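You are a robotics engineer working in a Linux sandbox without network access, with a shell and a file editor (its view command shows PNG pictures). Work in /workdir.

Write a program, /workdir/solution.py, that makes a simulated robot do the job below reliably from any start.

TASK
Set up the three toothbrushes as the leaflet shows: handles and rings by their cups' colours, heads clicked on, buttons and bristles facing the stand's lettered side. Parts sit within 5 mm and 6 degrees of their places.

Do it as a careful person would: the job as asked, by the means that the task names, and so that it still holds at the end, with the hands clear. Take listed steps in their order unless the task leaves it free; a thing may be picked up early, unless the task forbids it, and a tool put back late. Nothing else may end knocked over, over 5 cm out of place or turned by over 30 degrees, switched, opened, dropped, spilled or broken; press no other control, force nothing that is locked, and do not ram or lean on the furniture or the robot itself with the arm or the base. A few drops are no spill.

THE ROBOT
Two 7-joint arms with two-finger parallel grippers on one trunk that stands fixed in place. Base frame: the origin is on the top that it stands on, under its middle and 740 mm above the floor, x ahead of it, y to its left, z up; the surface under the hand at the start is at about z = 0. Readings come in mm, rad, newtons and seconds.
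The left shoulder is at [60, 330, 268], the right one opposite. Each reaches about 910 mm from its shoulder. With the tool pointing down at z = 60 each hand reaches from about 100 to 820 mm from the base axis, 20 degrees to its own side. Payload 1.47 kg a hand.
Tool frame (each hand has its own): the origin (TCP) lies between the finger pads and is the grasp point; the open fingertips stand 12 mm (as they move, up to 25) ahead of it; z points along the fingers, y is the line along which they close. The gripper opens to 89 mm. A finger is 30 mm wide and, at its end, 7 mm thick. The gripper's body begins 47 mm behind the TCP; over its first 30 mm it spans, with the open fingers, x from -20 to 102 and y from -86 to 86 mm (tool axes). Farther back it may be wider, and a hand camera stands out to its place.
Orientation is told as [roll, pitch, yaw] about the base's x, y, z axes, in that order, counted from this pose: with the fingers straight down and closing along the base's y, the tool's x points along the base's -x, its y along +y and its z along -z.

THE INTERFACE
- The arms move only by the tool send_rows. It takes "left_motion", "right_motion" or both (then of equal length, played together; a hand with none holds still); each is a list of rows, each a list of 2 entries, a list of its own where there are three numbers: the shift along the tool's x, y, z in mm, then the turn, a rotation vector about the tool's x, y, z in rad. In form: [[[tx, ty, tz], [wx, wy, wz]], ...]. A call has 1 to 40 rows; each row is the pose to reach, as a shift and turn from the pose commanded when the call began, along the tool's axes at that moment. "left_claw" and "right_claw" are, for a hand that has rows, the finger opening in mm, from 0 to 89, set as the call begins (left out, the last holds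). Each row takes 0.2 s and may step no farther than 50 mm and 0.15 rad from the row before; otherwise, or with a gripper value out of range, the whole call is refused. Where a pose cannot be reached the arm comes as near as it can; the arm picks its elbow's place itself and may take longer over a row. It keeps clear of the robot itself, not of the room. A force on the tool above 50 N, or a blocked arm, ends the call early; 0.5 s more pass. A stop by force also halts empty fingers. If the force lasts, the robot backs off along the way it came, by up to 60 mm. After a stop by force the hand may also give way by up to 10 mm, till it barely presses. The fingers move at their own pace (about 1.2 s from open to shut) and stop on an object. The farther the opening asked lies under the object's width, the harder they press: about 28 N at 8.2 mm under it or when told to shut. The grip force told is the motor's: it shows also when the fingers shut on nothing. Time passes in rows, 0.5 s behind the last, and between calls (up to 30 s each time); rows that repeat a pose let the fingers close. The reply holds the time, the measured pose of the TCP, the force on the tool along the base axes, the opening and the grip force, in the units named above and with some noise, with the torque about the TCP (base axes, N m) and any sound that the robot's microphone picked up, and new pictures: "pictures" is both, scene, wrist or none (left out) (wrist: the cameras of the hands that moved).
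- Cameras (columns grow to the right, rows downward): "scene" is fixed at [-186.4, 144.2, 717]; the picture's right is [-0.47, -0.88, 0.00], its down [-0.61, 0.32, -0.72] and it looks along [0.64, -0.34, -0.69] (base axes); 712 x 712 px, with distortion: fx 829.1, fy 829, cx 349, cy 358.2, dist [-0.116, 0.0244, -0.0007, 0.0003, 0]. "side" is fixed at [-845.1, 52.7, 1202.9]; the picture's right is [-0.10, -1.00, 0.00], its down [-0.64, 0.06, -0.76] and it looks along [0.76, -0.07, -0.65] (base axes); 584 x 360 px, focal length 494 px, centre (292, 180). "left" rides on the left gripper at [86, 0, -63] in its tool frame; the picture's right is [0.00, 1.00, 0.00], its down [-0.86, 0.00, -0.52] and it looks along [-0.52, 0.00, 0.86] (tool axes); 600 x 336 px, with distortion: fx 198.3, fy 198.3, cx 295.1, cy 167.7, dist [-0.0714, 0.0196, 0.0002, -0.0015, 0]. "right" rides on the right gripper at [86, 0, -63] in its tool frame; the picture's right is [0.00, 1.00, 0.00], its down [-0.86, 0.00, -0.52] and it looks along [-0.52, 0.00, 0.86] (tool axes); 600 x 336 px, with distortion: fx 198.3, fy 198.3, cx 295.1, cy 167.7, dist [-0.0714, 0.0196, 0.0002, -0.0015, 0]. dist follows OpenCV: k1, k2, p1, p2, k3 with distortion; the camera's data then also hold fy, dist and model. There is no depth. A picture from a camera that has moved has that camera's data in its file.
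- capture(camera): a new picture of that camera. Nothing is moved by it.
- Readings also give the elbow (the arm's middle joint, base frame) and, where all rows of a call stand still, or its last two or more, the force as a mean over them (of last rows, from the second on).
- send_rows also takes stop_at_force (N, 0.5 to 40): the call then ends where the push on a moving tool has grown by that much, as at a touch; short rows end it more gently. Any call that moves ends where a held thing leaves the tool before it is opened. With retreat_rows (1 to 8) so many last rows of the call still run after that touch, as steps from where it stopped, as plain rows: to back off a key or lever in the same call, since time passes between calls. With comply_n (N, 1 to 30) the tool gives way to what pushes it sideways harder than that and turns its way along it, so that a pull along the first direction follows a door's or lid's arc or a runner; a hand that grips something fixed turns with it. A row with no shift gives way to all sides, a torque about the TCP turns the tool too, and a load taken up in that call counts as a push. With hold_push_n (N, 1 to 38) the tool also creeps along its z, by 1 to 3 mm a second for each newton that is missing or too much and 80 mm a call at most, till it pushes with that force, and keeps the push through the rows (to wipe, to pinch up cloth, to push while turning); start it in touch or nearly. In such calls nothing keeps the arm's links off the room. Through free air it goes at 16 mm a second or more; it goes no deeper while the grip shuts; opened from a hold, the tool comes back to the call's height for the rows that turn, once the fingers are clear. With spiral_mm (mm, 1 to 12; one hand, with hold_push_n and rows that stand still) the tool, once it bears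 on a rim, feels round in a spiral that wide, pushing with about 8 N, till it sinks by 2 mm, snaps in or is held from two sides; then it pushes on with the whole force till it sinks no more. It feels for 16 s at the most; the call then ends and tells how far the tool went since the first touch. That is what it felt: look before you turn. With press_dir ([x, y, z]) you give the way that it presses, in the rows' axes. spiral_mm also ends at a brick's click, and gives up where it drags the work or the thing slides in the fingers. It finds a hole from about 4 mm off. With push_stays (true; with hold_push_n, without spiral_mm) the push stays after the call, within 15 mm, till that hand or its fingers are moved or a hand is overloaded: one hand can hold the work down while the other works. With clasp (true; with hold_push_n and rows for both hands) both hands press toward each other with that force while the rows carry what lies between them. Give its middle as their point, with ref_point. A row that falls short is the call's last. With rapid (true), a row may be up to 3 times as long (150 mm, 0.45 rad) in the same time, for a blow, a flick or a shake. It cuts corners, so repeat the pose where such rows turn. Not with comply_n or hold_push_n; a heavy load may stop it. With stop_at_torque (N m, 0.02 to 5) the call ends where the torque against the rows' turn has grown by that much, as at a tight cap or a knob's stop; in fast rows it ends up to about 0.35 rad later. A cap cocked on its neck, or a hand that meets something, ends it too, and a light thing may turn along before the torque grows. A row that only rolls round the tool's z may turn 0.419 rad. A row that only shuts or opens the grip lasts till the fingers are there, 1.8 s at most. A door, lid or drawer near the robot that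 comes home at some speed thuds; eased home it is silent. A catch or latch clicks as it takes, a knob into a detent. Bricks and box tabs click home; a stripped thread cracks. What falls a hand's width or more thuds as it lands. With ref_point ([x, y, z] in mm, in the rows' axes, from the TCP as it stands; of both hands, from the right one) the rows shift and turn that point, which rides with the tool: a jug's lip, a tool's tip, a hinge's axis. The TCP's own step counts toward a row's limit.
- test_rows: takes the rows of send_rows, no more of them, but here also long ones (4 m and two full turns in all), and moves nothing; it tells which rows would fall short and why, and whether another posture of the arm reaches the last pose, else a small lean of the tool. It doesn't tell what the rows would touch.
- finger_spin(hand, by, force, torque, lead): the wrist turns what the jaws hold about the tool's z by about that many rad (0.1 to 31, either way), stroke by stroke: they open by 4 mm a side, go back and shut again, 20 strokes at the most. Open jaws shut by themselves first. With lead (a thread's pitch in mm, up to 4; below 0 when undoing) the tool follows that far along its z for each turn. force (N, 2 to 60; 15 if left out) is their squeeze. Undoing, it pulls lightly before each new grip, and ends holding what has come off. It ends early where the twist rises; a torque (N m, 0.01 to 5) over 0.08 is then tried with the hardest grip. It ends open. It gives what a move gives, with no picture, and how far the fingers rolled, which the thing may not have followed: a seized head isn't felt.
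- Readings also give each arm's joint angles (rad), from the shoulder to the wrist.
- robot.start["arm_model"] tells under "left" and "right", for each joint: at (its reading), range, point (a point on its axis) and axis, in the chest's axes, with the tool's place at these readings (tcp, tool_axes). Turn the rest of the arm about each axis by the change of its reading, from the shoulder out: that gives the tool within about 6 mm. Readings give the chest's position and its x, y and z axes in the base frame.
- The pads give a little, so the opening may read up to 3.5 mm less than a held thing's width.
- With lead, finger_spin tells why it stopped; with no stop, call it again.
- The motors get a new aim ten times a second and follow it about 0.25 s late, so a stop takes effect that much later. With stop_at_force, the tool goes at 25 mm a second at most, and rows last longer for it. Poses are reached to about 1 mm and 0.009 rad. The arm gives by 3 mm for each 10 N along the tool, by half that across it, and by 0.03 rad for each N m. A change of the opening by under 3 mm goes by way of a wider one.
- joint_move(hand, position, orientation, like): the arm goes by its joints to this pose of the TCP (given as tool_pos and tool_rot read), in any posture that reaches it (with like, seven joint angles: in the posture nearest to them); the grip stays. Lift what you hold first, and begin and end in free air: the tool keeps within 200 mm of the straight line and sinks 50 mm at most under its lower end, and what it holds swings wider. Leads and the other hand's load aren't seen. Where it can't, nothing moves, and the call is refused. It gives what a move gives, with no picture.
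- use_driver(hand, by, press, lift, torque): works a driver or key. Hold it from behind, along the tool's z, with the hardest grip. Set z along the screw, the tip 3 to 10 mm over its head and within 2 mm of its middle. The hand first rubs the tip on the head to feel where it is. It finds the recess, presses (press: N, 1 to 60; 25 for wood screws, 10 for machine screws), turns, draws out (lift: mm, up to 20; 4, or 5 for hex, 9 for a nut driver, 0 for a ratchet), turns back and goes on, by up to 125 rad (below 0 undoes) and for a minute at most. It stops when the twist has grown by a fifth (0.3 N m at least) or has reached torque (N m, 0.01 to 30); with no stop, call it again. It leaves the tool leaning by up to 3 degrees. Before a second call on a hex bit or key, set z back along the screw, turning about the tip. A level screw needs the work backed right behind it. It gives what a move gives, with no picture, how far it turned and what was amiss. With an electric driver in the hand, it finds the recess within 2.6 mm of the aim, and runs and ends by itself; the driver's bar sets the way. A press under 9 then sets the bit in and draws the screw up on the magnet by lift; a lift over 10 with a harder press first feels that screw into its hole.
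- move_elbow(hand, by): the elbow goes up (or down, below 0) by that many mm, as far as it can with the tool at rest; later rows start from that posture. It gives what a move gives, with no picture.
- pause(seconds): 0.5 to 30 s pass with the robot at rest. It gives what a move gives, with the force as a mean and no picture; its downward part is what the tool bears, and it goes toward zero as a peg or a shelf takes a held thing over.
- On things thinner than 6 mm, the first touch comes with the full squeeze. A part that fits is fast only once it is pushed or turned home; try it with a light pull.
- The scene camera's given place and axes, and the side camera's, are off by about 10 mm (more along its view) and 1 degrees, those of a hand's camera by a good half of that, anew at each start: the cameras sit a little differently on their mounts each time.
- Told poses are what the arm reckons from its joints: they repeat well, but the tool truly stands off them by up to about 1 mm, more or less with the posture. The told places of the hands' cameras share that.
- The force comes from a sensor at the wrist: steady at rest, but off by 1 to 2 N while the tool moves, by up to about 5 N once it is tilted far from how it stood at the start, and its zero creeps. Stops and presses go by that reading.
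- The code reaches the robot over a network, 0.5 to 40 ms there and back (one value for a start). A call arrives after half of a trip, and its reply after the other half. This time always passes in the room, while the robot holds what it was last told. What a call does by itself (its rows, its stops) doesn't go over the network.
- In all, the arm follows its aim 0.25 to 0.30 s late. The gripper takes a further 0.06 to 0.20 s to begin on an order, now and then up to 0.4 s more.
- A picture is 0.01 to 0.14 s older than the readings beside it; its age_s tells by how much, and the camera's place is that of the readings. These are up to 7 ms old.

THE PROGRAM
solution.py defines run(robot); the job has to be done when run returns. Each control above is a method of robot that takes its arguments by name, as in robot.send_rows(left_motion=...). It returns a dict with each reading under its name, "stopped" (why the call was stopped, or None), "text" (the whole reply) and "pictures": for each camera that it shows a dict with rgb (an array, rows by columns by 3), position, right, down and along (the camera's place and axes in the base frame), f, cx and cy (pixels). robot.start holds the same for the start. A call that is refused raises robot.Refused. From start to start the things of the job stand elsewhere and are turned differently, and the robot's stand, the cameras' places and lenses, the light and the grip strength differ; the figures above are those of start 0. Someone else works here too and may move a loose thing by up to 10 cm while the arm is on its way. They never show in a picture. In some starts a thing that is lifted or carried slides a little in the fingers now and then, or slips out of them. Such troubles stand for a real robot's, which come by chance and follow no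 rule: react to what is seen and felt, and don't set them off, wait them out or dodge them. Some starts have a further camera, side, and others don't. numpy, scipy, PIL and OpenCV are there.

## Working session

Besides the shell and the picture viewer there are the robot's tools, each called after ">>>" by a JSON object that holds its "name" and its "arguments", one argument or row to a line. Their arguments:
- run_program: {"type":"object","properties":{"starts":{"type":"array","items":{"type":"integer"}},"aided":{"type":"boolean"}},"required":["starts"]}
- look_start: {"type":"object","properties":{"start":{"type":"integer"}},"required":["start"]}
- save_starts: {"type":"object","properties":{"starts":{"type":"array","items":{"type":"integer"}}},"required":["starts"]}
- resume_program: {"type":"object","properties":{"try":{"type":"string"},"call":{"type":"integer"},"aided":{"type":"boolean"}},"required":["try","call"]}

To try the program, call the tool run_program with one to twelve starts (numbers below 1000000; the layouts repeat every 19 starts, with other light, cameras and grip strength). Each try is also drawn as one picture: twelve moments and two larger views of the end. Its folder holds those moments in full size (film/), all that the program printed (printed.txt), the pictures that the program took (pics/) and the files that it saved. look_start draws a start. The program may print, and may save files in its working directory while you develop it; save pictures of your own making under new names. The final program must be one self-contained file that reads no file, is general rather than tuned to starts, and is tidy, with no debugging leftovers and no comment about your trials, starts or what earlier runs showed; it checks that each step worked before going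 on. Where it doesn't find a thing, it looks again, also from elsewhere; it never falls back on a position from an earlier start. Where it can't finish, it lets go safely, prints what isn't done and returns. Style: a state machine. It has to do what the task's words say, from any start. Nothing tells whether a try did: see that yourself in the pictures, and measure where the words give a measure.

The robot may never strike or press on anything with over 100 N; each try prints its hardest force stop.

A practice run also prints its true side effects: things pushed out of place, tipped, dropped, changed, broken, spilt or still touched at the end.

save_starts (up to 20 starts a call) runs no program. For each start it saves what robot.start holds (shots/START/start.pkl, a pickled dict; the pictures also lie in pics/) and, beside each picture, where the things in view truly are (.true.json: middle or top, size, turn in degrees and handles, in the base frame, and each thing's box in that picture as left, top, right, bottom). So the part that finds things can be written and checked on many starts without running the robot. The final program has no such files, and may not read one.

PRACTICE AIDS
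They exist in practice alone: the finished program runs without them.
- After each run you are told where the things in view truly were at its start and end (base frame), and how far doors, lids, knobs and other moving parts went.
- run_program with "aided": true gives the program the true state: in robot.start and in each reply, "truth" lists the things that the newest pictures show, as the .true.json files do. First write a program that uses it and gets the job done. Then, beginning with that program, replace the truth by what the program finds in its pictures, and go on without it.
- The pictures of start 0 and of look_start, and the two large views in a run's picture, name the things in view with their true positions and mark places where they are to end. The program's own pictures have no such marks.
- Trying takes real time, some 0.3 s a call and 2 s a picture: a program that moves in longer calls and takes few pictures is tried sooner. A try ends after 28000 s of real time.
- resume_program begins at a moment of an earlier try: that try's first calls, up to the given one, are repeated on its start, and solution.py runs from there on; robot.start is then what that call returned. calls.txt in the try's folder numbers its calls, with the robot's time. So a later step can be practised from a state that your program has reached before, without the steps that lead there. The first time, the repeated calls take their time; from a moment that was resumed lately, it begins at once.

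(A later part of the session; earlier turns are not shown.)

```bash
cd /workdir && cat dev/p4_arm.py dev/p3_body.py
```

```text
# ----------------------------------------------------------------------------
# Moving an arm
# ----------------------------------------------------------------------------

CEILING = 345.0       # the TCP stays under this height
ROOM = 12.0           # clearance kept on the way
CARRIED = 75.0        # a carried part stays so high over the bench
ELBOW_STRAY = 75.0    # the elbow is raised again where it has swung farther than this
NEAR_WALL = 200.0     # with the elbow so near to a wall, the arm goes in short legs
ROW_TURN, LEG_ROWS, CALL_ROWS = 0.135, 8, 36


class Trouble(Exception):
    """A step didn't go as planned."""


class Bump(Trouble):
    """The arm ran into something, or didn't get where it was sent."""


def heading_of(pose):
    return bearing(pose.R[:, 1]) - np.pi / 2


def rotation_vector(R):
    return Rotation.from_matrix(R).as_rotvec()


def stretch(a, b, step, spin=None, bulge=0.0):
    """Poses from a (left out) to b, turning by spin about the vertical and bowed sideways by bulge."""
    headings = heading_of(a), heading_of(b)
    spin = wrap(headings[1] - headings[0]) if spin is None else spin
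    leans = [rotation_vector(aim(h).T @ pose.R) for h, pose in zip(headings, (a, b))]
    side = bulge * unit(np.cross(UP, b.p - a.p))
    count = max(np.hypot(norm(b.p - a.p), np.pi * bulge) / step, (abs(spin) + norm(leans[1] - leans[0])) / ROW_TURN)
    return [Pose(a.p + s * (b.p - a.p) + np.sin(np.pi * s) * side,
                 aim(headings[0] + s * spin) @ turn(*leans[0] + s * (leans[1] - leans[0])))
            for s in np.linspace(0, 1, int(count) + 2)[1:]]


def apart(a, b):
    """The distance between two poses, and the angle between them."""
    return norm(a.p - b.p), norm(rotation_vector(a.R.T @ b.R))


def stacked(poses):
    return np.array([pose.p for pose in poses]), np.array([pose.R for pose in poses])


def separations(poses, marks):
    """For each mark and pose: how far apart they are, with a turn by 1 degree counting as 1 mm."""
    p, R = stacked(poses)
    return np.reshape([norm(p - mark.p) + 40 * norm((R - mark.R).reshape(-1, 9)) for mark in marks], (-1, len(poses)))


class Arm:
    """One arm with its hand and hand camera."""

    def __init__(self, robot, name):
        self.robot, self.name = robot, name
        model = robot.start["arm_model"][name]
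        self.shoulder = np.add(robot.start["chest position"], model["point"][0])
        self.roll_sign = np.sign(np.dot(model["axis"][6], model["tool_axes"][2]))
        self.mount, self.calibrated, self.balance = Pose(), False, np.ones(3)
        self.load = self.grip = None
        self.walls = []                    # the upright ones, that behind the bench first
        self.bumps, self.missed = [], []   # where it bumped, and where it was going then
        self.read(robot.start)
        self.command = self.pose

    def read(self, reply):
        def value(key):
            return np.array(reply[f"{self.name}_{key}"], float)

        self.pose = Pose(value("tool_pos"), Rotation.from_euler("xyz", value("tool_rot")).as_matrix() @ TOOL_DOWN)
        self.gap, self.elbow = float(value("finger_gap")), value("elbow")
        self.roll = value("joint angles")[6] * self.roll_sign

    @property
    def holding(self):
        return self.load is not None and self.gap > 3

    def call(self, control, **arguments):
        try:
            reply = getattr(self.robot, control)(**arguments)
        except self.robot.Refused as refusal:
            raise Trouble(f"{control} was refused: {refusal}") from refusal
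        self.read(reply)
        return reply

    def rows(self, poses):
        rows, last = [], np.zeros(3)
        for pose in poses:
            short = rotation_vector(self.command.R.T @ pose.R)
            last = min((short, short - 2 * np.pi * unit(short)), key=lambda vector: norm(vector - last))
            rows.append([self.command.local(pose.p).tolist(), last.tolist()])
        return {f"{self.name}_motion": rows}

    def send(self, poses, gap=None, pressing=False, **options):
        """One call; raises Trouble where it ends early, but for a touch that was asked for."""
        if gap is not None:
            options[f"{self.name}_claw"] = float(gap)
        reply = self.call("send_rows", **self.rows(poses), **options)
        stopped, goal = reply["stopped"], poses[-1]
        miss = np.concatenate([goal.local(self.pose.p), rotation_vector(goal.R.T @ self.pose.R)])
        short = not pressing and (norm(miss[:3]) > 6 or norm(miss[3:]) > 0.06)
        self.command = self.pose if stopped or short else goal.nudged(miss * (0.0 if pressing else 0.25))
        if stopped and "as was asked" not in stopped:
            raise (Bump if "blocked" in stopped or "limit" in stopped else Trouble)(stopped)
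        if self.load and not self.holding:
            raise Trouble("it slipped out of the fingers")
        if "thud" in reply["text"]:
            raise Trouble("something fell")
        if short and not stopped:
            raise Bump(f"the {self.name} hand fell short of its aim")
        return reply

    def follow(self, poses, gap=None, in_free_air=False):
        """Moves along the poses; where it bumps, it notes the place and backs off the way it came."""
        way, sent = [self.command] + poses, 0
        try:
            while sent < len(poses):
                cramped = in_free_air and any(wall.distance(self.elbow) < NEAR_WALL for wall in self.walls)
                leg = poses[sent:sent + (3 if cramped else LEG_ROWS)]
                self.send(leg, gap)
                sent += len(leg)
                stray = norm(self.elbow - posture(self.shoulder, self.pose.p, self.pose.R)[0])
                if in_free_air and stray > ELBOW_STRAY / (1 + cramped):
                    self.call("move_elbow", hand=self.name, by=200)
        except Bump:
            here = np.argmin(separations(way, [self.pose]))
            self.bumps.append(way[min(here + 1, len(poses))])
            for pose in way[max(here - 3, 0):here][::-1]:
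                self.send(stretch(self.command, pose, 15.0))
            raise

    def glide(self, goal, step=25.0, gap=None):
        self.follow(stretch(self.command, goal, step) + [goal], gap)

    def touch(self, goal, force, step=5.0):
        """Goes slowly toward goal; true if the force grew by so much before it got there."""
        step = max(step, norm(goal.p - self.command.p) / CALL_ROWS)
        return bool(self.send(stretch(self.command, goal, step), stop_at_force=force)["stopped"])

    def press(self, goal, force):
        return self.send(stretch(self.command, goal, 1.5), pressing=True, stop_at_force=force)

    def set_gap(self, gap):
        self.send([self.command] * (3 + int(abs(gap - self.gap) / 14)), gap, pressing=True)

    def take(self, part):
        """Notes that the fingers have closed on the part."""
        self.load, self.grip = part, part.settled(self.pose.inverse() @ part.pose)
        part.pose, part.views, part.decoys, part.held = None, [], [], True

    def lose(self):
        """Notes that the hand no longer holds its part."""
        part, self.load = self.load, None
        part.held = False
        return part

    def release(self, pose):
        part = self.lose()
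        part.pose = pose
        self.glide(Pose((*self.command.p[:2], self.pose.p[2]), self.command.R))
        self.set_gap(part.OPENING)

    def look(self):
        return View(self.send([self.command], pictures="wrist")["pictures"][self.name], self)

    def reaches(self, poses):
        """Whether the robot says that it can follow these poses."""
        every = -(-len(poses) // 40)
        return "every row is in reach" in self.robot.test_rows(**self.rows(poses[::-every][::-1]))["text"]

    def easy_pose(self, p, roll):
        """The tool pointing down at p, with the last joint at this angle."""
        return Pose(p, aim(bearing(p - self.shoulder) + np.pi - roll))

    def strain(self, poses):
        """For each pose: 0 where the arm is at ease, 1 or more where it hardly gets there."""
        elbow, wrist, bend, roll = posture(self.shoulder, *stacked(poses))
        span = wrist - self.shoulder
        return np.max([(250 - norm(span)) / 65, (norm(span) - 560) / 75, (170 - norm(span[:, :2])) / 70,
                       (0.4 - bend) / 0.4, (np.abs(roll) - 2.3) / 0.95, np.zeros_like(roll),
                       *((250 - wall.distance(elbow)) / 70 for wall in self.walls[:1])], 0)

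    def solids(self, pose):
        """The room that this arm takes up with its tool at pose."""
        elbow, wrist, _, _ = posture(self.shoulder, pose.p, pose.R)
        return [self.column(85), Rod(self.shoulder, elbow, 75), Rod(elbow, wrist, 65),
                Rod(pose((0, 0, -250)), pose((0, 0, -50)), 75), Rod(pose((0, 0, -80)), pose((80, 0, -80)), 40)]

    def column(self, radius=65):
        return Rod(self.shoulder * FLAT, self.shoulder, radius)

    def clearance(self, poses, solids, gap, carried=None):
        """For each solid and pose: how far the hand, the carried points and the links stay from it."""
        p, R = stacked(poses)
        own = hand_points(gap) if carried is None else np.concatenate([hand_points(gap), carried])
        points = own @ R.transpose(0, 2, 1) + p[:, None]
        elbow, wrist, _, _ = posture(self.shoulder, p, R)
        links = elbow[:, None] + np.linspace(0, 1, 6)[:, None] * (wrist - elbow)[:, None]
        return np.array([self.column().distance(points).min(1)]
                        + [np.minimum(solid.distance(points).min(1), (solid.distance(links) - FOREARM_RADII).min(1))
                           for solid in solids])

    def spins(self, goal):
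        """The turns about the vertical that lead to goal without passing the last joint's stop."""
        short = wrap(heading_of(goal) - heading_of(self.command))
        rolls = posture(self.shoulder, *stacked([self.command] + stretch(self.command, goal, 60.0)))[3]
        end = self.roll + np.sum(wrap(np.diff(rolls))) + wrap(rolls[0] - self.roll)
        around_spin = short + 2 * np.pi * np.sign(end)
        return [short] if abs(end) < np.pi else [short, around_spin] if abs(end) < np.pi + 0.06 else [around_spin]

    def ways(self, goal, carried):
        """Ways up and across to above goal, the lowest and straightest first."""
        start, step = self.command, 30.0 if self.load else 45.0
        lowest, far = max(start.p[2], goal.p[2]), norm((goal.p - start.p) * FLAT) > 40
        if self.load and far:
            lowest = max(lowest, *(pose.p[2] - pose(carried)[:, 2].min() + CARRIED for pose in (start, goal)))
        heights = np.append(np.arange(lowest, CEILING - 15, 35), max(CEILING, lowest))
        shapes = sorted(itertools.product(heights, (0, 70, -70, 150, -150) if far else (0,)),
                        key=lambda shape: shape[0] + 0.6 * abs(shape[1]))
        for stepwise, spin, (height, bulge) in itertools.product((False, True), self.spins(goal), shapes):
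            a, b = (Pose((*pose.p[:2], height), pose.R) for pose in (start, goal))
            if stepwise:    # the hand turns on the spot, halfway along
                middle = (a.p + b.p) / 2 + bulge * unit(np.cross(UP, b.p - a.p))
                before, after = Pose(middle, a.R), Pose(middle, b.R)
                across = stretch(a, before, step) + stretch(before, after, step, spin) + stretch(after, b, step)
            else:
                across = stretch(a, b, step, spin, bulge)
            yield stretch(start, a, step) + across

    def clear_ways(self, goal, solids, gap):
        """The ways that keep clear of the solids: first those that leave room for the load to slide down,
        then those with some room to spare, then the tight ones."""
        start, low, tight = self.command, [], []
        slide = self.load.SLIDE * (norm((goal.p - start.p) * FLAT) > 110) if self.load else 0
        carried = self.grip(self.load.hull()) if self.load else None
        first, last = self.clearance([start, goal], solids, gap, carried).T[..., None]
        strain = max(1.0, self.strain([start, goal]).max() + 0.05)
        for way in self.ways(goal, carried) if last.min() > 1 else ():
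            poses = way + stretch(way[-1], goal, 30.0)
            bumps = separations([start] + poses, self.bumps)
            if self.strain(poses).max() > strain or np.any(bumps < np.minimum(bumps[:, :1] - 2, 30)):
                continue
            p, room = stacked(poses)[0], self.clearance(poses, solids, gap, carried) + 2
            wanted = np.minimum(first + norm(p - start.p) / 10, last + norm(p - goal.p) / 10)
            sunk = [pose.shifted(-slide * UP) for pose in way if pose.p[2] > way[-1].p[2] - 1]
            if not np.all(room > np.minimum(wanted, ROOM)):
                tight += [way] * bool(np.all(room > np.minimum(np.minimum(first, last), ROOM / 2)))
            elif slide and self.clearance(sunk, solids, gap, carried).min() < 0:
                low.append(way)
            else:
                yield way
        yield from low + tight

    def route(self, goal, solids, gap, then=()):
        """A clear way to above goal, from where goal and the poses in then are in reach."""
        ways = itertools.islice(self.clear_ways(goal, solids, max(gap, self.gap)), 3)
        return next((way for way in ways if self.reaches(way + stretch(way[-1], goal, 30.0) + list(then))), None)


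# ----------------------------------------------------------------------------
# The robot's own shape, and things to keep clear of
# ----------------------------------------------------------------------------

UPPER_ARM, FOREARM, FOREARM_BEND = 297.7, 351.2, rad(12.75)
WRIST_OFFSET, WRIST_TO_TCP = 76.0, 247.0
FOREARM_RADII = np.linspace(105, 75, 6)     # from the elbow to the wrist
# Gripper body, camera with its bracket, and wrist, as corners of boxes in the tool frame.
HAND_BOXES = [((-22, -50, -77), (22, 50, -47)), ((-40, -60, -150), (40, 60, -70)),
              ((40, -10, -135), (80, 10, -80)), ((70, -22, -100), (104, 22, -50)),
              ((-46, -46, -285), (46, 46, -150))]


def fingertip(gap):
    """How far the fingertips stand ahead of the TCP; they swing on links of 55 mm."""
    return np.sqrt(55 ** 2 - (gap / 2 - 9) ** 2) - 29.9


def finger_boxes(gap):
    """Pads, finger backs, knuckles and links of both fingers, in the tool frame."""
    tip, half = fingertip(gap), gap / 2
    boxes = [((-15, half, tip - 40), (15, half + 7, tip)),
             ((-15, half + 4, tip - 50), (15, half + 16, tip - 16)),
             ((-18, half + 4, tip - 66), (18, half + 32, tip - 44)),
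             ((-12, half + 4, -85), (12, half + 41, tip - 66))]
    return boxes + [((low[0], -high[1], low[2]), (high[0], -low[1], high[2])) for low, high in boxes]


def box_points(low, high, spacing):
    return lattice(*[np.linspace(a, b, int((b - a) / spacing) + 2) for a, b in zip(low, high)])


def hand_points(gap):
    return np.concatenate([box_points(*box, 16) for box in finger_boxes(gap)]
                          + [box_points(*box, 28) for box in HAND_BOXES])


def posture(shoulder, p, R):
    """The elbow, wrist, wrist bend and last joint's angle of the arm for tool poses, with the elbow up."""
    axis = R[..., 2]
    hub = p - WRIST_TO_TCP * axis
    side = outward = level(bearing(hub - shoulder))
    for _ in range(5):
        wrist = hub - WRIST_OFFSET * side
        span = norm(wrist - shoulder)[..., None]
        along = (wrist - shoulder) / span
        across = unit(np.cross(UP, along))
        run = (UPPER_ARM ** 2 - FOREARM ** 2 + span ** 2) / (2 * span)
        elbow = shoulder + run * along + np.sqrt(np.maximum(UPPER_ARM ** 2 - run ** 2, 0)) * np.cross(along, across)
        forearm = unit(wrist - elbow)
        forearm = forearm * np.cos(FOREARM_BEND) + np.cross(across, forearm) * np.sin(FOREARM_BEND)
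        side = forearm - axis * np.sum(forearm * axis, -1, keepdims=True)
        bend = norm(side) * np.sign(np.sum(side * outward, -1))
        side = unit(side) * np.sign(bend)[..., None]
    roll = -np.arctan2(np.sum(side * R[..., 1], -1), np.sum(side * R[..., 0], -1))
    return elbow, wrist, bend, roll


class Block:
    """A convex solid, given by the outward normals of its faces and their distances from the origin."""

    def __init__(self, normals, offsets):
        self.normals, self.offsets = np.array(normals, float), np.array(offsets, float)

    def distance(self, points):
        return np.maximum.reduce([points @ normal - offset for normal, offset in zip(self.normals, self.offsets)])


def block(pose, low, high):
    normals = np.concatenate([pose.R.T, -pose.R.T])
    return Block(normals, np.concatenate([high, np.negative(low)]) + normals @ pose.p)


def drum(pose, radius, height):
    normals = np.concatenate([level(rad(np.arange(0, 360, 30))), [UP, -UP]])
    return Block(normals, np.append(np.full(12, radius), (height, 0)) + normals @ pose.p)


class Rod:
    def __init__(self, a, b, radius):
        self.a, self.along, self.radius = np.array(a, float), np.subtract(b, a), radius

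    def distance(self, points):
        share = np.clip((points - self.a) @ self.along / max(self.along @ self.along, 1e-9), 0, 1)
        return norm(points - self.a - share[..., None] * self.along) - self.radius
```

```bash
cd /workdir && cat dev/p5_things.py
```

```text
# ----------------------------------------------------------------------------
# The things of the job. Each has its front (button, bristles, lettering) toward its own -y.
# ----------------------------------------------------------------------------

FRONT = np.array([0.0, -1.0, 0.0])


def circle(radius, z, count):
    """Points round the z axis, beginning at the front."""
    return around(Pose(), radius, z, np.linspace(-np.pi / 2, 1.5 * np.pi, count, endpoint=False))


def facing(pose, eye):
    """The cosine of the angle about the pose's z between its front and the eye."""
    return unit(pose.local(eye)[:2]) @ FRONT[:2]


def likeness(view, paint, p, R, inside, outside):
    """For each frame: how well the paint fills the inside points and spares the outside ones."""
    inside, outside = (points @ R.transpose(0, 2, 1) + p[:, None] for points in (inside, outside))
    return view.share(paint, inside) - view.share(paint, outside)


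def axes_toward(eye, p, axis):
    """Axes with this z whose front is turned to the eye."""
    x = unit(np.cross(p - eye, axis))
    return np.stack(np.broadcast_arrays(x, np.cross(axis, x), axis), -1)


class Part:
    """A turned part; its pose lies at the middle of its foot, with z along it.

    PROFILE lists (z, radius). INSIDE and OUTSIDE are points in and beside its outline as seen from
    the front. MARK shows MARK_PAINT where the front is. RACKED is its foot's height in its rack,
    SEAT that in the finished toothbrush, and ENTRY how far it slides to get there. It is lowered to
    SINK under its seat or till it bears with the force FEEL, and is in if it gets within HOME of the seat.
    In the fingers its turn about its axis is known to TWIST, and it can slide down by SLIDE without
    falling. LET_GO is how far over the bench it may be when the fingertips get there.
    """

    MARK, TWIST, SLIDE, LET_GO = None, 0.05, 45, 0.0

    def __init__(self, name, colour, paint):
        self.name, self.colour, self.paint = name, colour, paint
        self.height, self.girth = self.PROFILE[-1][0], self.PROFILE[0][1]
        self.pose, self.faced, self.views, self.decoys = None, False, [], []
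        self.held = self.at_seat = self.clicked = self.done = False
        self.tries = self.corrections = self.presses = 0

    @property
    def lying(self):
        return self.pose.tilt > rad(40)

    @property
    def measured(self):
        """Whether its pose is known well enough to choose a grasp."""
        return len(self.views) > 1 if self.lying else self.faced or self.MARK is None

    def forget(self):
        """It isn't where it seemed to be; if no near view ever showed it there, that was something else."""
        if not self.views:
            self.decoys.append(self.middle(self.pose))
        self.pose = None

    def middle(self, pose):
        return pose((0, 0, self.height / 2))

    def reversed(self, pose):
        """The pose in which its painted body lies in the same place the other way round."""
        return pose @ Pose((0, 0, self.BODY), turn(0, np.pi, 0))

    def resting(self, pose):
        """The nearest pose in which it lies level on the bench, with its y upright."""
        axis = unit(pose.axis * FLAT)
        foot = (self.middle(pose) - axis * self.height / 2) * FLAT + self.girth * UP
        return Pose(foot, np.column_stack([np.cross(UP, axis), UP, axis]))

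    def radius(self, z):
        return np.interp(z, *np.transpose(self.PROFILE))

    def hull(self):
        """Points round the part, with room for it to slide down in the fingers."""
        heights = np.linspace(-10, self.height, self.height // 14 + 3)
        return np.concatenate([circle(self.radius(z), z, 8) for z in heights])

    def distance(self, points):
        q = self.pose.local(points)
        z = q[..., 2]
        return np.maximum(norm(q[..., :2]) - np.maximum(self.radius(z), 7), np.maximum(-z, z - self.height))

    def likeness(self, view, p, axis):
        return likeness(view, self.paint, p, axes_toward(view.camera.p, p, axis), self.INSIDE, self.OUTSIDE)

    def alike(self, pose, views):
        """The mean likeness of one pose in the views that show it."""
        scores = np.array([self.likeness(view, pose.p[None], pose.axis[None]) for view in views])
        return np.nansum(scores) / max(np.isfinite(scores).sum(), 1)

    def guesses(self, view, allowed, foot):
        """The poses that best explain the picture: upright with the foot at this height, or lying (None)."""
        if foot is None:
            spots = view.painted(self.paint, self.girth, 500, allowed)
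            axis = np.tile(level(rad(np.arange(0, 360, 7.5))), (len(spots), 1))
            spots = np.repeat(spots, 48, 0)
        else:
            spots = view.painted(self.paint, foot + self.INSIDE[0, 2], 4000, allowed)
            axis = np.tile(UP, (len(spots), 1))
        R = axes_toward(view.camera.p, spots, axis)
        p = spots - R @ self.INSIDE[0]
        poses = [Pose(p[k], R[k]) for k in best_apart(self.likeness(view, p, axis), spots, 0.4, 25, 5)]
        return [self.resting(pose) for pose in poses] if foot is None else poses

    def turned_to_mark(self, pose, view):
        """The pose spun so that its front lies on the mark in the picture; None if none shows."""
        angles = rad(np.arange(0, 360, 4))
        poses = [pose.spun(angle) for angle in angles]
        shares = np.nan_to_num(view.share(self.MARK_PAINT, np.array([spun(self.MARK) for spun in poses])))
        shares *= [facing(spun, view.camera.p) > self.MARK_SEEN for spun in poses]
        if shares.max() < 0.5:
            return None
        near = np.abs(wrap(angles - angles[np.argmax(shares)])) < rad(40)
        return pose.spun(bearing((shares ** 4 * near) @ level(angles)))

    def nip(self, lean):
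        """The point in the tool frame that is to lie on the upright part's axis, at the grasp's height."""
        return np.zeros(3)

    def grasp(self, offset, lean, height):
        """The tool's pose on the part, turned by offset from facing its front (lying: from facing its top)."""
        point = self.pose((0, 0, height))
        if self.lying:
            R = aim(bearing(self.pose.axis) + offset, lean)
            corner = (*point[:2], max(point[2] - 12, 1.5))
            return Pose(corner - R @ (15 * np.sign(lean), 0, fingertip(self.WIDTH)), R)
        R = aim(self.pose.yaw + np.pi / 2 + offset, lean)
        return Pose(point - R @ self.nip(lean), R)

    def settled(self, grip):
        """Its pose in the tool frame once the fingers have centred it and laid it along their faces."""
        height, between = grip.local((0, 0, 15))[2], np.array([1.0, 0.0, 1.0])
        R = turn(*np.cross(grip.axis, unit(grip.axis * between))) @ grip.R
        return Pose(grip((0, 0, height)) * between - height * R[:, 2], R)

    def grasps(self):
        """Offset, lean and height of each way to hold the part, with its cost."""
        if self.lying:      # fingers that lean toward its foot still point down when it has been stood up
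            ways = itertools.product((0, 180), (0, -20, 20), (55, 42, 30, 15, 0, -15, -30, -50), self.LYING_HOLDS)
            return [((rad(side + skew), rad(lean if side else -lean), height),
                     abs(lean - 42) / 60 + abs(skew) / 25 + 0.3 * self.LYING_HOLDS.index(height))
                    for side, skew, lean, height in ways]
        return [((rad(offset), rad(lean), self.HOLD), cost + abs(lean) / 60 + max(lean, 0) / 90)
                for offset, cost in self.OFFSETS for lean in (0, -12, 12, -24, 24, -36, 36)]


class Handle(Part):
    PROFILE = ((0, 13.7), (80, 13.7), (95, 13.5), (110, 13.0), (125, 11.9), (138, 11.0), (138.1, 7.3),
               (146, 7.3), (146.1, 2.2), (166, 2.2))
    INSIDE = lattice((0, -7, 7), (0,), (105, 35, 50, 65, 80, 118, 130))
    OUTSIDE = np.concatenate([lattice((-21, 21), (0,), (70, 90, 110, 130)), lattice((-6, 6), (12,), (160, 170))])
    NECK = lattice((-3, 3), (0,), (141, 144))
    MARK, MARK_PAINT, MARK_SEEN = lattice((-3.5, 0, 3.5), (-14,), (91.5, 94, 96.5)), "grey", 0.35
    RACKED, SEAT, ENTRY = 5.0, 8.0, 26.0
    SINK, FEEL, HOME = 8.0, 4.0, 12.0
    BODY, HOLD, LYING_HOLDS, OPENING, WIDTH = 138.0, 130.0, (62.0, 124.0, 35.0, 12.0), 52.0, 25.0
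    OFFSETS = [(offset, (offset / 70) ** 2) for offset in (0, -20, 20, -40, 40)] + [(-90, 1.2), (90, 1.2), (180, 1.2)]

    def __init__(self, colour):
        super().__init__(f"{colour} handle", colour, colour)
        self.ringed = False

    def likeness(self, view, p, axis):
        """The pale neck tells its ends apart."""
        R = axes_toward(view.camera.p, p, axis)
        neck = view.share("grey", self.NECK @ R.transpose(0, 2, 1) + p[:, None])
        return super().likeness(view, p, axis) * (0.8 + 0.2 * np.nan_to_num(neck))

    def crown(self, pose, eye):
        """The edges of the shoulder round the neck, or of the ring that sits there."""
        if self.ringed:
            return Ring.top(self.paint, pose.shifted(138 * pose.axis), eye)
        far = end_arc(self.paint, pose, 11.0, 138, 1, eye, 10, 1.5)
        far.valid = np.abs(np.linspace(-1.5, 1.5, 10)) > 0.9
        return [far, arc(self.paint, pose, 7.3, 138, bearing(pose.local(eye)), 1.2, 8, hole=True)]

    def front(self, pose, eye):
        """The rim of the button."""
        round_x = circle(1.0, 0, 16)[:, [0, 2, 1]]
        rim, beside = (pose(round_x * radius + (0, -13.7, 94)) for radius in (6.1, 5.6))
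        return [Edge("white", rim, beside, facing(pose, eye) > 0.45)]

    def outline(self, pose, eye, faced):
        heights = np.arange(6, 136, 4.0)
        sunk = not self.held and pose.p[2] > 2.5 and pose.tilt < rad(40)
        edges = flanks(self.paint, pose, self.PROFILE, heights, eye)
        edges.append(end_arc(self.paint, pose, 13.4, 0, -1, eye, 8))
        for edge, hidden in zip(edges, (heights < 55, heights < 55, True)):
            edge.valid = edge.valid & ~np.logical_and(sunk, hidden)
        return edges + self.crown(pose, eye) + (self.front(pose, eye) if faced else [])


class Ring(Part):
    PROFILE = ((0, 11.5), (8, 11.5))
    INSIDE, OUTSIDE = circle(9.5, 6.5, 10), circle(18, 0, 14)
    RACKED, SEAT, ENTRY = 16.0, 146.0, 28.0
    SINK, FEEL, HOME, SLIDE, LET_GO = 4.0, 3.0, 4.0, 0, 22.0
    BODY, HOLD, LYING_HOLDS, OPENING, WIDTH = 8.0, 1.0, (4.0,), 42.0, 22.5
    OFFSETS = [(offset, 0.0) for offset in range(0, 360, 20)]

    def __init__(self, colour):
        super().__init__(f"{colour} ring", colour, colour)

    def likeness(self, view, p, axis):
        """From any side it is a small patch with other paint all round."""
        eye, middle = view.camera.p, (p + 4 * axis)[:, None]
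        body = self.INSIDE @ axes_toward(eye, p, axis).transpose(0, 2, 1) + p[:, None]
        halo = self.OUTSIDE @ axes_toward(view.camera((100, 0, 0)), p, unit(p - eye)).transpose(0, 2, 1) + middle
        return view.share(self.paint, body) - 1.6 * view.share(self.paint, halo)

    @staticmethod
    def top(paint, pose, eye):
        near = bearing(pose.local(eye))
        return [end_arc(paint, pose, 11.2, 8, 1, eye, 12, 1.5), arc(paint, pose, 7.5, 8, near, 1.0, 6, hole=True)]

    def outline(self, pose, eye, faced):
        return self.top(self.paint, pose, eye) + [end_arc(self.paint, pose, 11.2, 0, -1, eye, 12, 1.5)]

    def nip(self, lean):
        """Only the fingertips' lower corners reach down beside it."""
        return np.array([9 * np.sign(lean), 0, fingertip(self.WIDTH)]) - 6 * abs(np.sin(lean)) * aim(0, lean)[2]


class Head(Part):
    PROFILE = ((0, 8.1), (19, 8.1), (36, 4.0), (52, 3.4), (54, 11.5), (79, 11.5))
    INSIDE = np.concatenate([lattice((0,), (0,), (14, 4, 24, 34, 44, 54)), lattice((-3.5, 3.5), (0,), (8, 18, 62, 72))])
    OUTSIDE = np.concatenate([lattice((-14, 14), (0,), (8, 24, 38)), lattice((-4, 4), (-12,), (-10,)),
                              lattice((-4, 4), (12,), (92,))])
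    MARK, MARK_PAINT, MARK_SEEN = lattice((0,), (-5, -6.5, -8, -9.5), (76.5,)), "blue", -2.0
    RACKED, SEAT, ENTRY = 12.0, 154.0, 20.0
    SINK, FEEL, HOME, TWIST = -6.0, 7.0, 12.0, 0.002
    BODY, HOLD, LYING_HOLDS, OPENING, WIDTH = 79.0, 57.0, (50.0, 66.0, 12.0), 29.0, 11.0
    OFFSETS = [(0, 0.0), (180, 1.2)]

    def __init__(self, colour):
        super().__init__(f"head for the {colour} handle", colour, "white")

    def settled(self, grip):
        """The fingers also turn its flat sides square to them."""
        across = bearing(grip.R[1])
        return super().settled(grip if self.lying else grip.spun(wrap(2 * across) / 2))

    def front(self, pose, eye):
        """The sides of the blue middle row of tufts."""
        ahead = facing(pose, eye) > 0.9
        return [edge for side in (-1, 1) for edge in (
            line("blue", pose, (1.4 * side, -10.8, 57), (1.4 * side, -10.8, 76), (-side, 0, 0), 10, ahead),
            line("blue", pose, (1.4 * side, -9, 76), (1.4 * side, -4, 76), (-side, 0, 0), 4))]

    def outline(self, pose, eye, faced):
        edges = flanks("white", pose, self.PROFILE, np.arange(2, 42, 3.0), eye)
        edges.append(end_arc("white", pose, 8.1, 0, -1, eye, 8, 1.1))
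        if not faced:
            return edges
        ahead = facing(pose, eye) > 0.9
        plate = [line("white", pose, (5.8 * side, -1, 68), (5.8 * side, -1, 77), (-side, 0, 0), 5, ahead)
                 for side in (-1, 1)]
        ends = [line("blue", pose, (-0.4, -10.8, 56.1), (0.4, -10.8, 56.1), UP, 3, ahead)]
        return edges + plate + ends + self.front(pose, eye)


class Stand:
    """The charging stand; its pose lies on the bench under the middle cup."""

    SPACING = 76.0
    RIM, BESIDE = circle(20, 33, 12), circle(32, 32, 12)

    def __init__(self):
        self.pose = self.order = None

    def cup(self, colour, pose=None):
        return (pose or self.pose) @ Pose((self.SPACING * (self.order.index(colour) - 1), 0, 0))

    def solids(self):
        """The plate and the three cups."""
        return ([block(self.pose, (-115, -46, 0), (115, 34, 9))]
                + [drum(self.cup(colour), 24.5, 34) for colour in self.order])

    def outline(self, pose, eye, filled=()):
        edges = []
        for colour in self.order:
            cup = self.cup(colour, pose)
            seen = cup.local(eye)
            edges.append(end_arc(colour, cup, 24.7, 30.1, -1, eye, 14, 1.5))
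            if colour not in filled:
                near, far = (arc(colour, cup, 14.7, 29.8, bearing(seen) + side, 1.25, 10, hole=True)
                             for side in (0, np.pi))
                near.valid = near.valid & (norm(seen[:2]) < 0.8 * (seen[2] - 34))
                edges += [near, far, end_arc(colour, cup, 24.4, 33, 1, eye)]
        return edges

    def search(self, view, allowed):
        """Score, pose and order of colours of the best row of three rims in the picture."""
        def rims(colour, p):
            return likeness(view, colour, p, np.tile(np.eye(3), (len(p), 1, 1)), self.RIM, self.BESIDE)

        best, yaws = (0.0, None, None), rad(np.arange(0, 360, 2))
        for order in [self.order] if self.order else [COLOURS[k:] + COLOURS[:k] for k in range(3)]:
            spots = view.painted(order[1], 33, 2000, allowed) - self.RIM[0]
            middle = rims(order[1], spots)
            for k in best_apart(middle, spots, 0.2, 12, 4):
                reach = self.SPACING * level(yaws)
                scores = np.nan_to_num([rims(order[0], spots[k] - reach), rims(order[2], spots[k] + reach)])
                scores = cv2.blur((middle[k] + scores.sum(0))[:, None] / 3, (1, 3))[:, 0]
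                if scores.max() > best[0]:
                    best = scores.max(), upright(spots[k], yaws[np.argmax(scores)]), order
        return best

    def face_lettering(self, views):
        """Turns the pose's front to the side that bears the lettering."""
        ink = np.zeros(2)
        for view, (k, side) in itertools.product(views, enumerate((-1, 1))):
            band = self.pose(lattice(np.arange(-70, 70), side * np.arange(22, 45), (8,))).reshape(140, -1, 3)
            shade = sample(view.rgb.min(2), view.project(band))
            print_on_white = cv2.morphologyEx(shade, cv2.MORPH_BLACKHAT, np.ones((1, 11)))
            ink[k] += np.mean(print_on_white * (shade + print_on_white > 130))
        if ink[1] > ink[0]:
            self.pose, self.order = self.pose.spun(np.pi), self.order[::-1]


class Leaflet:
    """The leaning leaflet; its pose lies at the middle of its lower edge."""

    HALF, DEPTH, TOP = 210.0, 193.0, np.array([0.0, 153.0, 265.0])

    def __init__(self, pose):
        self.pose = pose

    def solid(self):
        box = block(self.pose, (-self.HALF, -2, 0), (self.HALF, self.DEPTH, self.TOP[2]))
        face = self.pose.R @ unit(np.cross((1, 0, 0), self.TOP))
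        return Block([*box.normals, face], [*box.offsets, face @ self.pose.p + 3])

    def outline(self, pose):
        ends = [np.array([side * self.HALF, 0, 0]) for side in (-1, 1)]
        return ([line("white", pose, *ends, self.TOP / 265, 40)]
                + [line("white", pose, end, end + 0.5 * self.TOP, -end / self.HALF, 12) for end in ends])
```

```bash
cd /workdir && cat dev/t15.py; ls dev; cat dev/shim.py | head -150
```

```text
# replay of the route search:  run time
exec(open('/workdir/dev/off.py').read().replace("os.path.dirname(__file__)","'/workdir/dev'"))
def state_at(d,t):
    J,V=load_run(d); E=pickle.load(open(d+'/elb.pkl','rb'))
    sv=[setview(v) for v in V if v.log['state'] in('survey','calibrate')]
    last=[v for v in V if v.log['time']<=t][-1]
    for v in V:
        if v.log['cal'] and v.log['time']<=t: setview(v)
    for a in J.arms: a.calibrated=True
    restore(J,last); J.bench.map_room(sv,BARE_RACK)
    for a in J.arms:
        e=[e for e in E if e[0]==a.name and e[5]<=t][-1]
        a.pose=a.command=Pose(e[1],Rotation.from_euler('xyz',e[2]).as_matrix()@TOOL_DOWN); a.roll=e[4][6]*a.roll_sign; a.gap=52
        if a.name==last.log['arm']: J.arm=a
    J.part=part_named(J,last.log['part']); return J,V,last
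def why(arm,goal,solids,gap):
    start=arm.command; carried=arm.grip(arm.load.hull()) if arm.load else None
    print('ends',arm.clearance([start,goal],solids,gap,carried).min(0),'strain',arm.strain([start,goal]),'spins',np.degrees(arm.spins(goal)),'roll',arm.roll,posture(arm.shoulder,*stacked([start,goal]))[3])
    for spin in arm.spins(goal):
      for height in (max(start.p[2],goal.p[2]),260,300,345):
        for bulge in (0,70,-70):
            over=[Pose((*p.p[:2],height),p.R) for p in (start,goal)]
            poses=stretch(start,over[0],30)+stretch(*over,30,spin,bulge)+stretch(over[1],goal,30)
            c=arm.clearance(poses,solids,gap,carried)[1:]; i,k=np.unravel_index(c.argmin(),c.shape)
            print(round(height),bulge,'strain',arm.strain(poses).max().round(2),'clear',c.min().round(1),i,type(solids[i]).__name__,getattr(solids[i],'name',''),k,len(poses))
build.py
ed.py
geo.py
lay.py
lib0.py
m1.py
m2.py
m3.py
m4.py
m5.py
m6.py
m7.py
mk.sh
mont.py
off.py
p1_geometry.py
p2_view.py
p3_body.py
p4_arm.py
p5_things.py
p6_bench.py
p7_job.py
pics.py
shim.py
sum.sh
t1.py
t10.py
t11.py
t12.py
t13.py
t14.py
t15.py
t16.py
t2.py
t3.py
t4.py
t5.py
t6.py
t7.py
t8.py
t9.py
x1.py
x2.py
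x3.py
x4.py
yawerr.py
yaws.py
# ---- development instrumentation (never in the final file) ----
import pickle, time, copy
np.set_printoptions(precision=1,suppress=True,linewidth=200)
LOG=[]; ELB=[]; G={'truth':None,'t0':time.time(),'n':0,'sim':0}
_send=Arm.send
def send(self,poses,gap=None,pressing=False,**o):
    rb=self.robot
    if not hasattr(rb,'_sr'):
        rb._sr=rb.send_rows
        def sr(**k):
            r=rb._sr(**k); G['sim']=r['time']; G['rep']=r
            if r.get('truth') and r.get('pictures'): G['truth']=r['truth']
            for n in ('left','right'):
                if n+'_motion' in k: ELB.append((n,r[n+'_tool_pos'],r[n+'_tool_rot'],r[n+'_elbow'],r[n+'_joint angles'],r['time']))
            x=[l[:120] for l in r['text'].split('\n') if l.startswith('heard') or 'out of reach' in l or ('stopped' in l and 'as was asked' not in l)]
            if x: print('      !',r['time'],*x); G['thud']=G.get('thud',0)+('thud' in str(x))
            return r
        rb.send_rows=sr
    return _send(self,poses,gap,pressing,**o)
Arm.send=send
_look=Arm.look
def look(self):
    v=_look(self); J=G['job']; b=J.bench; G['n']+=1; v.k=len(LOG)
    LOG.append(dict(arm=self.name,tool=(v.tool.p,v.tool.R),gap=v.gap,mount=(self.mount.p,self.mount.R),cal=self.calibrated,truth=G['truth'],time=G['sim'],
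        part=J.part.name if J.part else None,state=G.get('state'),grip=(self.grip.p,self.grip.R) if self.load else None,
        parts={p.name:(p.pose.p,p.pose.R) for p in b.parts if p.pose},stand=(b.stand.pose.p,b.stand.pose.R,b.stand.order) if b.stand.pose else None))
    return v
Arm.look=look
def terr(part,pose):
    if not G['truth'] or pose is None: return ''
    kind=type(part).__name__.lower()
    c=pose((0,-1.45 if kind=='head' else 0,part.height/2))
    T=[t for t in G['truth'] if kind in t['name'] and (kind=='head' or part.colour in t['name'])]
    if not T: return '(not in truth)'
    t=min(T,key=lambda t:norm(c-t['centre']))
    return f"err {c-t['centre']}"+(f" yaw {np.degrees(wrap(pose.yaw-rad(t['yaw']))):.1f}" if kind!='ring' else '')+f" tilt {np.degrees(pose.tilt):.1f}/{t['tilt']}"
_measure=measure
def measure(part,guess,views,spread,faced,*r):
    p,a=_measure(part,guess,views,spread,faced,*r)
    nm=[k for k,v in globals().items() if type(v) is tuple and k.isupper() and v[:5]==spread[:5]][0]
    if not G.get('quiet') and nm not in('SLID','RESTING','PROPPED'): print(f"    #{views[-1].k} {part.name[:16]} {nm}{'+' if faced else ''} a={a:.2f} d={p.p-guess.p} {terr(part,p)}")
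    return p,a
_ml=measure_loose
def measure_loose(part,guess,views):
    p,a=_ml(part,guess,views)
    if not G.get('quiet') and guess.tilt>rad(40): print(f"    #{views[-1].k} {part.name[:16]} LYING x{len(views)} a={a:.2f} at {part.middle(p)} {terr(part,p)}")
    return p,a
_find=Bench.find
def find(self,part,views,*r):
    G['quiet']=True; ok=_find(self,part,views,*r); G['quiet']=False
    if G.get('state')!='calibrate': print('    find',[v.k for v in views],ok and f"{part.middle(part.pose)} {terr(part,part.pose)}")
    return ok
Bench.find=find
def wrapstate(n):
    f=getattr(Job,n)
    def g(self):
        G['state']=n; print(f"[{G['sim']:.0f}s/{time.time()-G['t0']:.0f}] {n} {self.part.name if self.part and n!='choose' else ''}") if n!='choose' else None
        try: r=f(self)
        except Trouble: raise
        except Exception:
            import traceback; print(traceback.format_exc()); raise
        if n=='calibrate':
            for a in self.arms: print('    mount',a.name,a.mount.p,np.degrees(rotation_vector(a.mount.R)).round(2))
            s=self.bench.stand; print('    stand',s.pose((0,-6,0)),np.degrees(s.pose.yaw).round(1),s.order)
            print('    parts',*[(p.pose.p.round().astype(int).tolist() if p.pose else None) for p in self.bench.parts])
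        return r
    setattr(Job,n,g)
for _s in State:
    if _s is not State.END: wrapstate(_s.name.lower())
_ho=Job.hover_over
def ho(self,part):
    r=_ho(self,part); print('    hover',self.arm.name,np.degrees(r[:2]),r[2],'roll',round(self.arm.roll,2),'unreachable',G.pop('un',0)); return r
Job.hover_over=ho
_cg=Job.check_grip
def cg(self,view):
    g=self.arm.grip; _cg(self,view); n=self.arm.grip
    print('    grip',n.p-g.p,np.degrees(rotation_vector(g.R.T@n.R)),terr(self.part,view.tool@n))
Job.check_grip=cg
_cs=Bench.check_seat
def cs(self,part,view):
    r=_cs(self,part,view); h=self.handles[part.colour]
    print('    seated',r,view.arm.name,'askew',[round(float(np.degrees(self.askew(p))),1) for p in (h,part) if p.pose and p.MARK is not None],part.faced); return r
Bench.check_seat=cs
_ph=Job.push_home
def ph(self,goal):
    r=_ph(self,goal); print('    push',r,self.arm.pose.p-goal.p,'gap',self.arm.gap); return r
Job.push_home=ph
_re=Arm.reaches
def re_(self,poses):
    rb=self.robot
    if not hasattr(rb,'_tr'):
        rb._tr=rb.test_rows
        def tr(**k):
            t=time.time(); r=rb._tr(**k); G['tt']=G.get('tt',0)+time.time()-t; G['tn']=G.get('tn',0)+1; G['txt']=r['text']; return r
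        rb.test_rows=tr
    r=_re(self,poses)
    if not r: G['un']=G.get('un',0)+1; G.setdefault('why',[]).append((self.name,G['sim'],G['txt'][:400],[(p.p,p.R) for p in poses]))
    return r
Arm.reaches=re_
def run(robot):
    J=G['job']=Job(robot)
    try: J.run()
    finally:
        pickle.dump(LOG,open('log.pkl','wb')); pickle.dump(ELB,open('elb.pkl','wb')); pickle.dump(G.get('why',[]),open('why.pkl','wb')); print('.'*2450); print('pictures',G['n'],'troubles',J.troubles,'done',sum(p.done for p in J.bench.parts),'drops',G.get('thud',0),'tests',G.get('tn'),len(G.get('why',[])),round(G.get('tt',0)),'real',round(time.time()-G['t0']))
MOST_TROUBLES=12
# forced drops for practising the recovery
DROPS={}
_follow=Arm.follow
def follow(self,poses,gap=None,in_free_air=False):
    J=G['job']
    if self.load and in_free_air and not J.setting_down and DROPS.get(self.load.name,0)>0 and norm((poses[-1].p-self.command.p)[:2])>100:
        DROPS[self.load.name]-=1
        rng=np.random.default_rng(int(abs(poses[-1].p[0]*1000))); k=int(len(poses)*rng.uniform(.35,.9))
        if k: _follow(self,poses[:k],gap,True)
        print('    FORCED DROP',self.load.name,self.pose.p)
        load,self.load=self.load,None
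        _send(self,poses[k:k+3],45.0,True); _send(self,[self.command]*6,0.0,True); self.load=load
        raise Trouble('dropped on purpose')
    return _follow(self,poses,gap,in_free_air)
Arm.follow=follow
```

```bash
cd /workdir && grep -v '^\.\.\.\.' runs/025_start29/printed.txt | cut -c1-170 | head -70
```

```text
[0s/0] survey 
[29s/41] calibrate 
    mount left [ 1.6 -2.4 -5.6] [-0.5  0.3  0.2]
    mount right [-1.6  3.2  1.7] [ 0.7 -0.4 -0.2]
    stand [333.2 -98.8   0. ] -59.6 ('pink', 'yellow', 'teal')
    parts [212, 65, 5] [160, 114, 5] [113, 163, 5] [216, -150, 0] [399, -298, 0] [231, -289, 0] [487, -211, 12] [572, -295, 12] [531, -254, 12]
[81s/231] locate yellow handle
    #14 yellow handle STANDING a=1.00 d=[-1.3  1.6  0. ] err [-1.2  1.4  0.1] yaw 24.9 tilt 0.7/0
    #14 yellow handle STANDING+ a=1.00 d=[-0.8  0.6  0. ] err [-1.4  1.5  0.1] yaw 4.5 tilt 1.2/0
[112s/254] pick yellow handle
    hover left [-20.   0.] 130.0 roll 2.08 unreachable 0
    #15 yellow handle STANDING a=0.96 d=[-0.  -0.6  0. ] err [-1.2  0.9  0.1] yaw 4.5 tilt 1.3/0
    #15 yellow handle STANDING+ a=0.97 d=[0.2 0.  0. ] err [-1.   0.9  0.2] yaw 3.0 tilt 1.3/0
[127s/269] carry yellow handle
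    #16 yellow handle GRIPPED+ a=0.95 d=[-0.9  0.5 -0. ] err [-0.6  0.7  0.2] yaw 1.3 tilt 0.3/1
    grip [0.8 0.6 0. ] [-0.3  0.2 -1.9] err [-0.6  0.7  0.2] yaw 1.3 tilt 0.3/1
[132s/279] place yellow handle
    #17 yellow handle GRIPPED+ a=0.88 d=[1.4 0.7 0. ] err [-0.4  0.6 -0. ] yaw 0.4 tilt 1.0/1
    grip [-1.5  0.4  0. ] [ 0.8  0.  -0.4] err [-0.4  0.6 -0. ] yaw 0.4 tilt 1.0/1
    push True [0.1 0.2 0.2] gap 23.6
[152s/308] inspect yellow handle
    #18 yellow handle IN_CUP a=0.92 d=[-0.1  0.1  0. ] err [-1.3  0.7  0. ] yaw 0.5 tilt 0.4/0
    #18 yellow handle IN_CUP+ a=0.94 d=[-0.1  0.1  0. ] err [-1.4  0.7  0.1] yaw 1.4 tilt 0.5/0
    seated True left askew [0.9, 0.9] True
[155s/312] locate pink handle
    #19 pink handle STANDING a=0.92 d=[2.5 0.8 0.1] err [-0.4  1.4  0.2] yaw -30.2 tilt 0.4/0
    #19 pink handle STANDING+ a=0.94 d=[-0.8 -0.7  0.1] err [-0.8  1.   0.3] yaw 1.2 tilt 0.7/0
[174s/334] pick pink handle
    hover right [40.  0.] 130.0 roll 2.44 unreachable 0
    #20 pink handle STANDING a=0.77 d=[1.6 0.7 0. ] err [-0.1  1.5  0.3] yaw 1.3 tilt 0.1/0
    #20 pink handle STANDING+ a=0.85 d=[ 0.7 -0.9  0.1] err [0.2 1.1 0.4] yaw -2.0 tilt 0.4/0
[196s/360] carry pink handle
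    #21 pink handle GRIPPED+ a=0.92 d=[-0.6  0.1  0.2] err [0.5 0.5 0.2] yaw 0.2 tilt 0.7/1
    grip [ 0.1  0.6 -0.2] [-0.5  0.3  1.6] err [0.5 0.5 0.2] yaw 0.2 tilt 0.7/1
[201s/370] place pink handle
    #22 pink handle GRIPPED+ a=0.77 d=[-0.1  0.2  0.1] err [0.2 1.1 0.3] yaw 0.0 tilt 0.1/1
    grip [-0.1  0.2 -0.1] [0.1 0.  0.4] err [0.2 1.1 0.3] yaw 0.0 tilt 0.1/1
    push True [ 0.3 -0.3  0.5] gap 25.6
[221s/402] inspect pink handle
    #23 pink handle IN_CUP a=0.85 d=[-0.1  0.2  0. ] err [0.1 1.8 0. ] yaw -0.5 tilt 0.4/0
    #23 pink handle IN_CUP+ a=0.88 d=[-0.3  0.1  0. ] err [-0.1  1.7  0.1] yaw 1.3 tilt 0.5/0
    seated True right askew [1.7, 1.7] True
[243s/427] locate teal handle
    #24 teal handle STANDING a=1.00 d=[1.1 1.  0. ] err [0.4 1.2 0. ] yaw -10.0 tilt 0.2/0
    #24 teal handle STANDING+ a=1.00 d=[-0.5 -0.5  0. ] err [0.2 1.  0. ] yaw -0.2 tilt 0.0/0
[248s/433] pick teal handle
    hover right [-40. -12.] 130.0 roll -2.16 unreachable 0
    #25 teal handle STANDING a=1.00 d=[-0.1 -0.3  0. ] err [0.2 0.8 0.1] yaw -0.2 tilt 0.1/0
    #25 teal handle STANDING+ a=1.00 d=[-0.1 -0.1  0. ] err [0.1 0.7 0.1] yaw 0.4 tilt 0.2/0
[259s/447] carry teal handle
[259s/447] place teal handle
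place (teal handle): there is no way to its place
[259s/448] recover teal handle
[259s/453] place teal handle
place (teal handle): there is no way to its place
[259s/462] recover teal handle
[259s/473] place teal handle
place (teal handle): there is no way to its place
[259s/482] recover teal handle
[259s/493] place teal handle
place (teal handle): there is no way to its place
[259s/502] recover teal handle
[259s/514] place teal handle
place (teal handle): there is no way to its place
[259s/523] recover teal handle
[259s/534] place teal handle
place (teal handle): there is no way to its place
[259s/542] recover teal handle
[259s/552] place teal handle
place (teal handle): there is no way to its place
```

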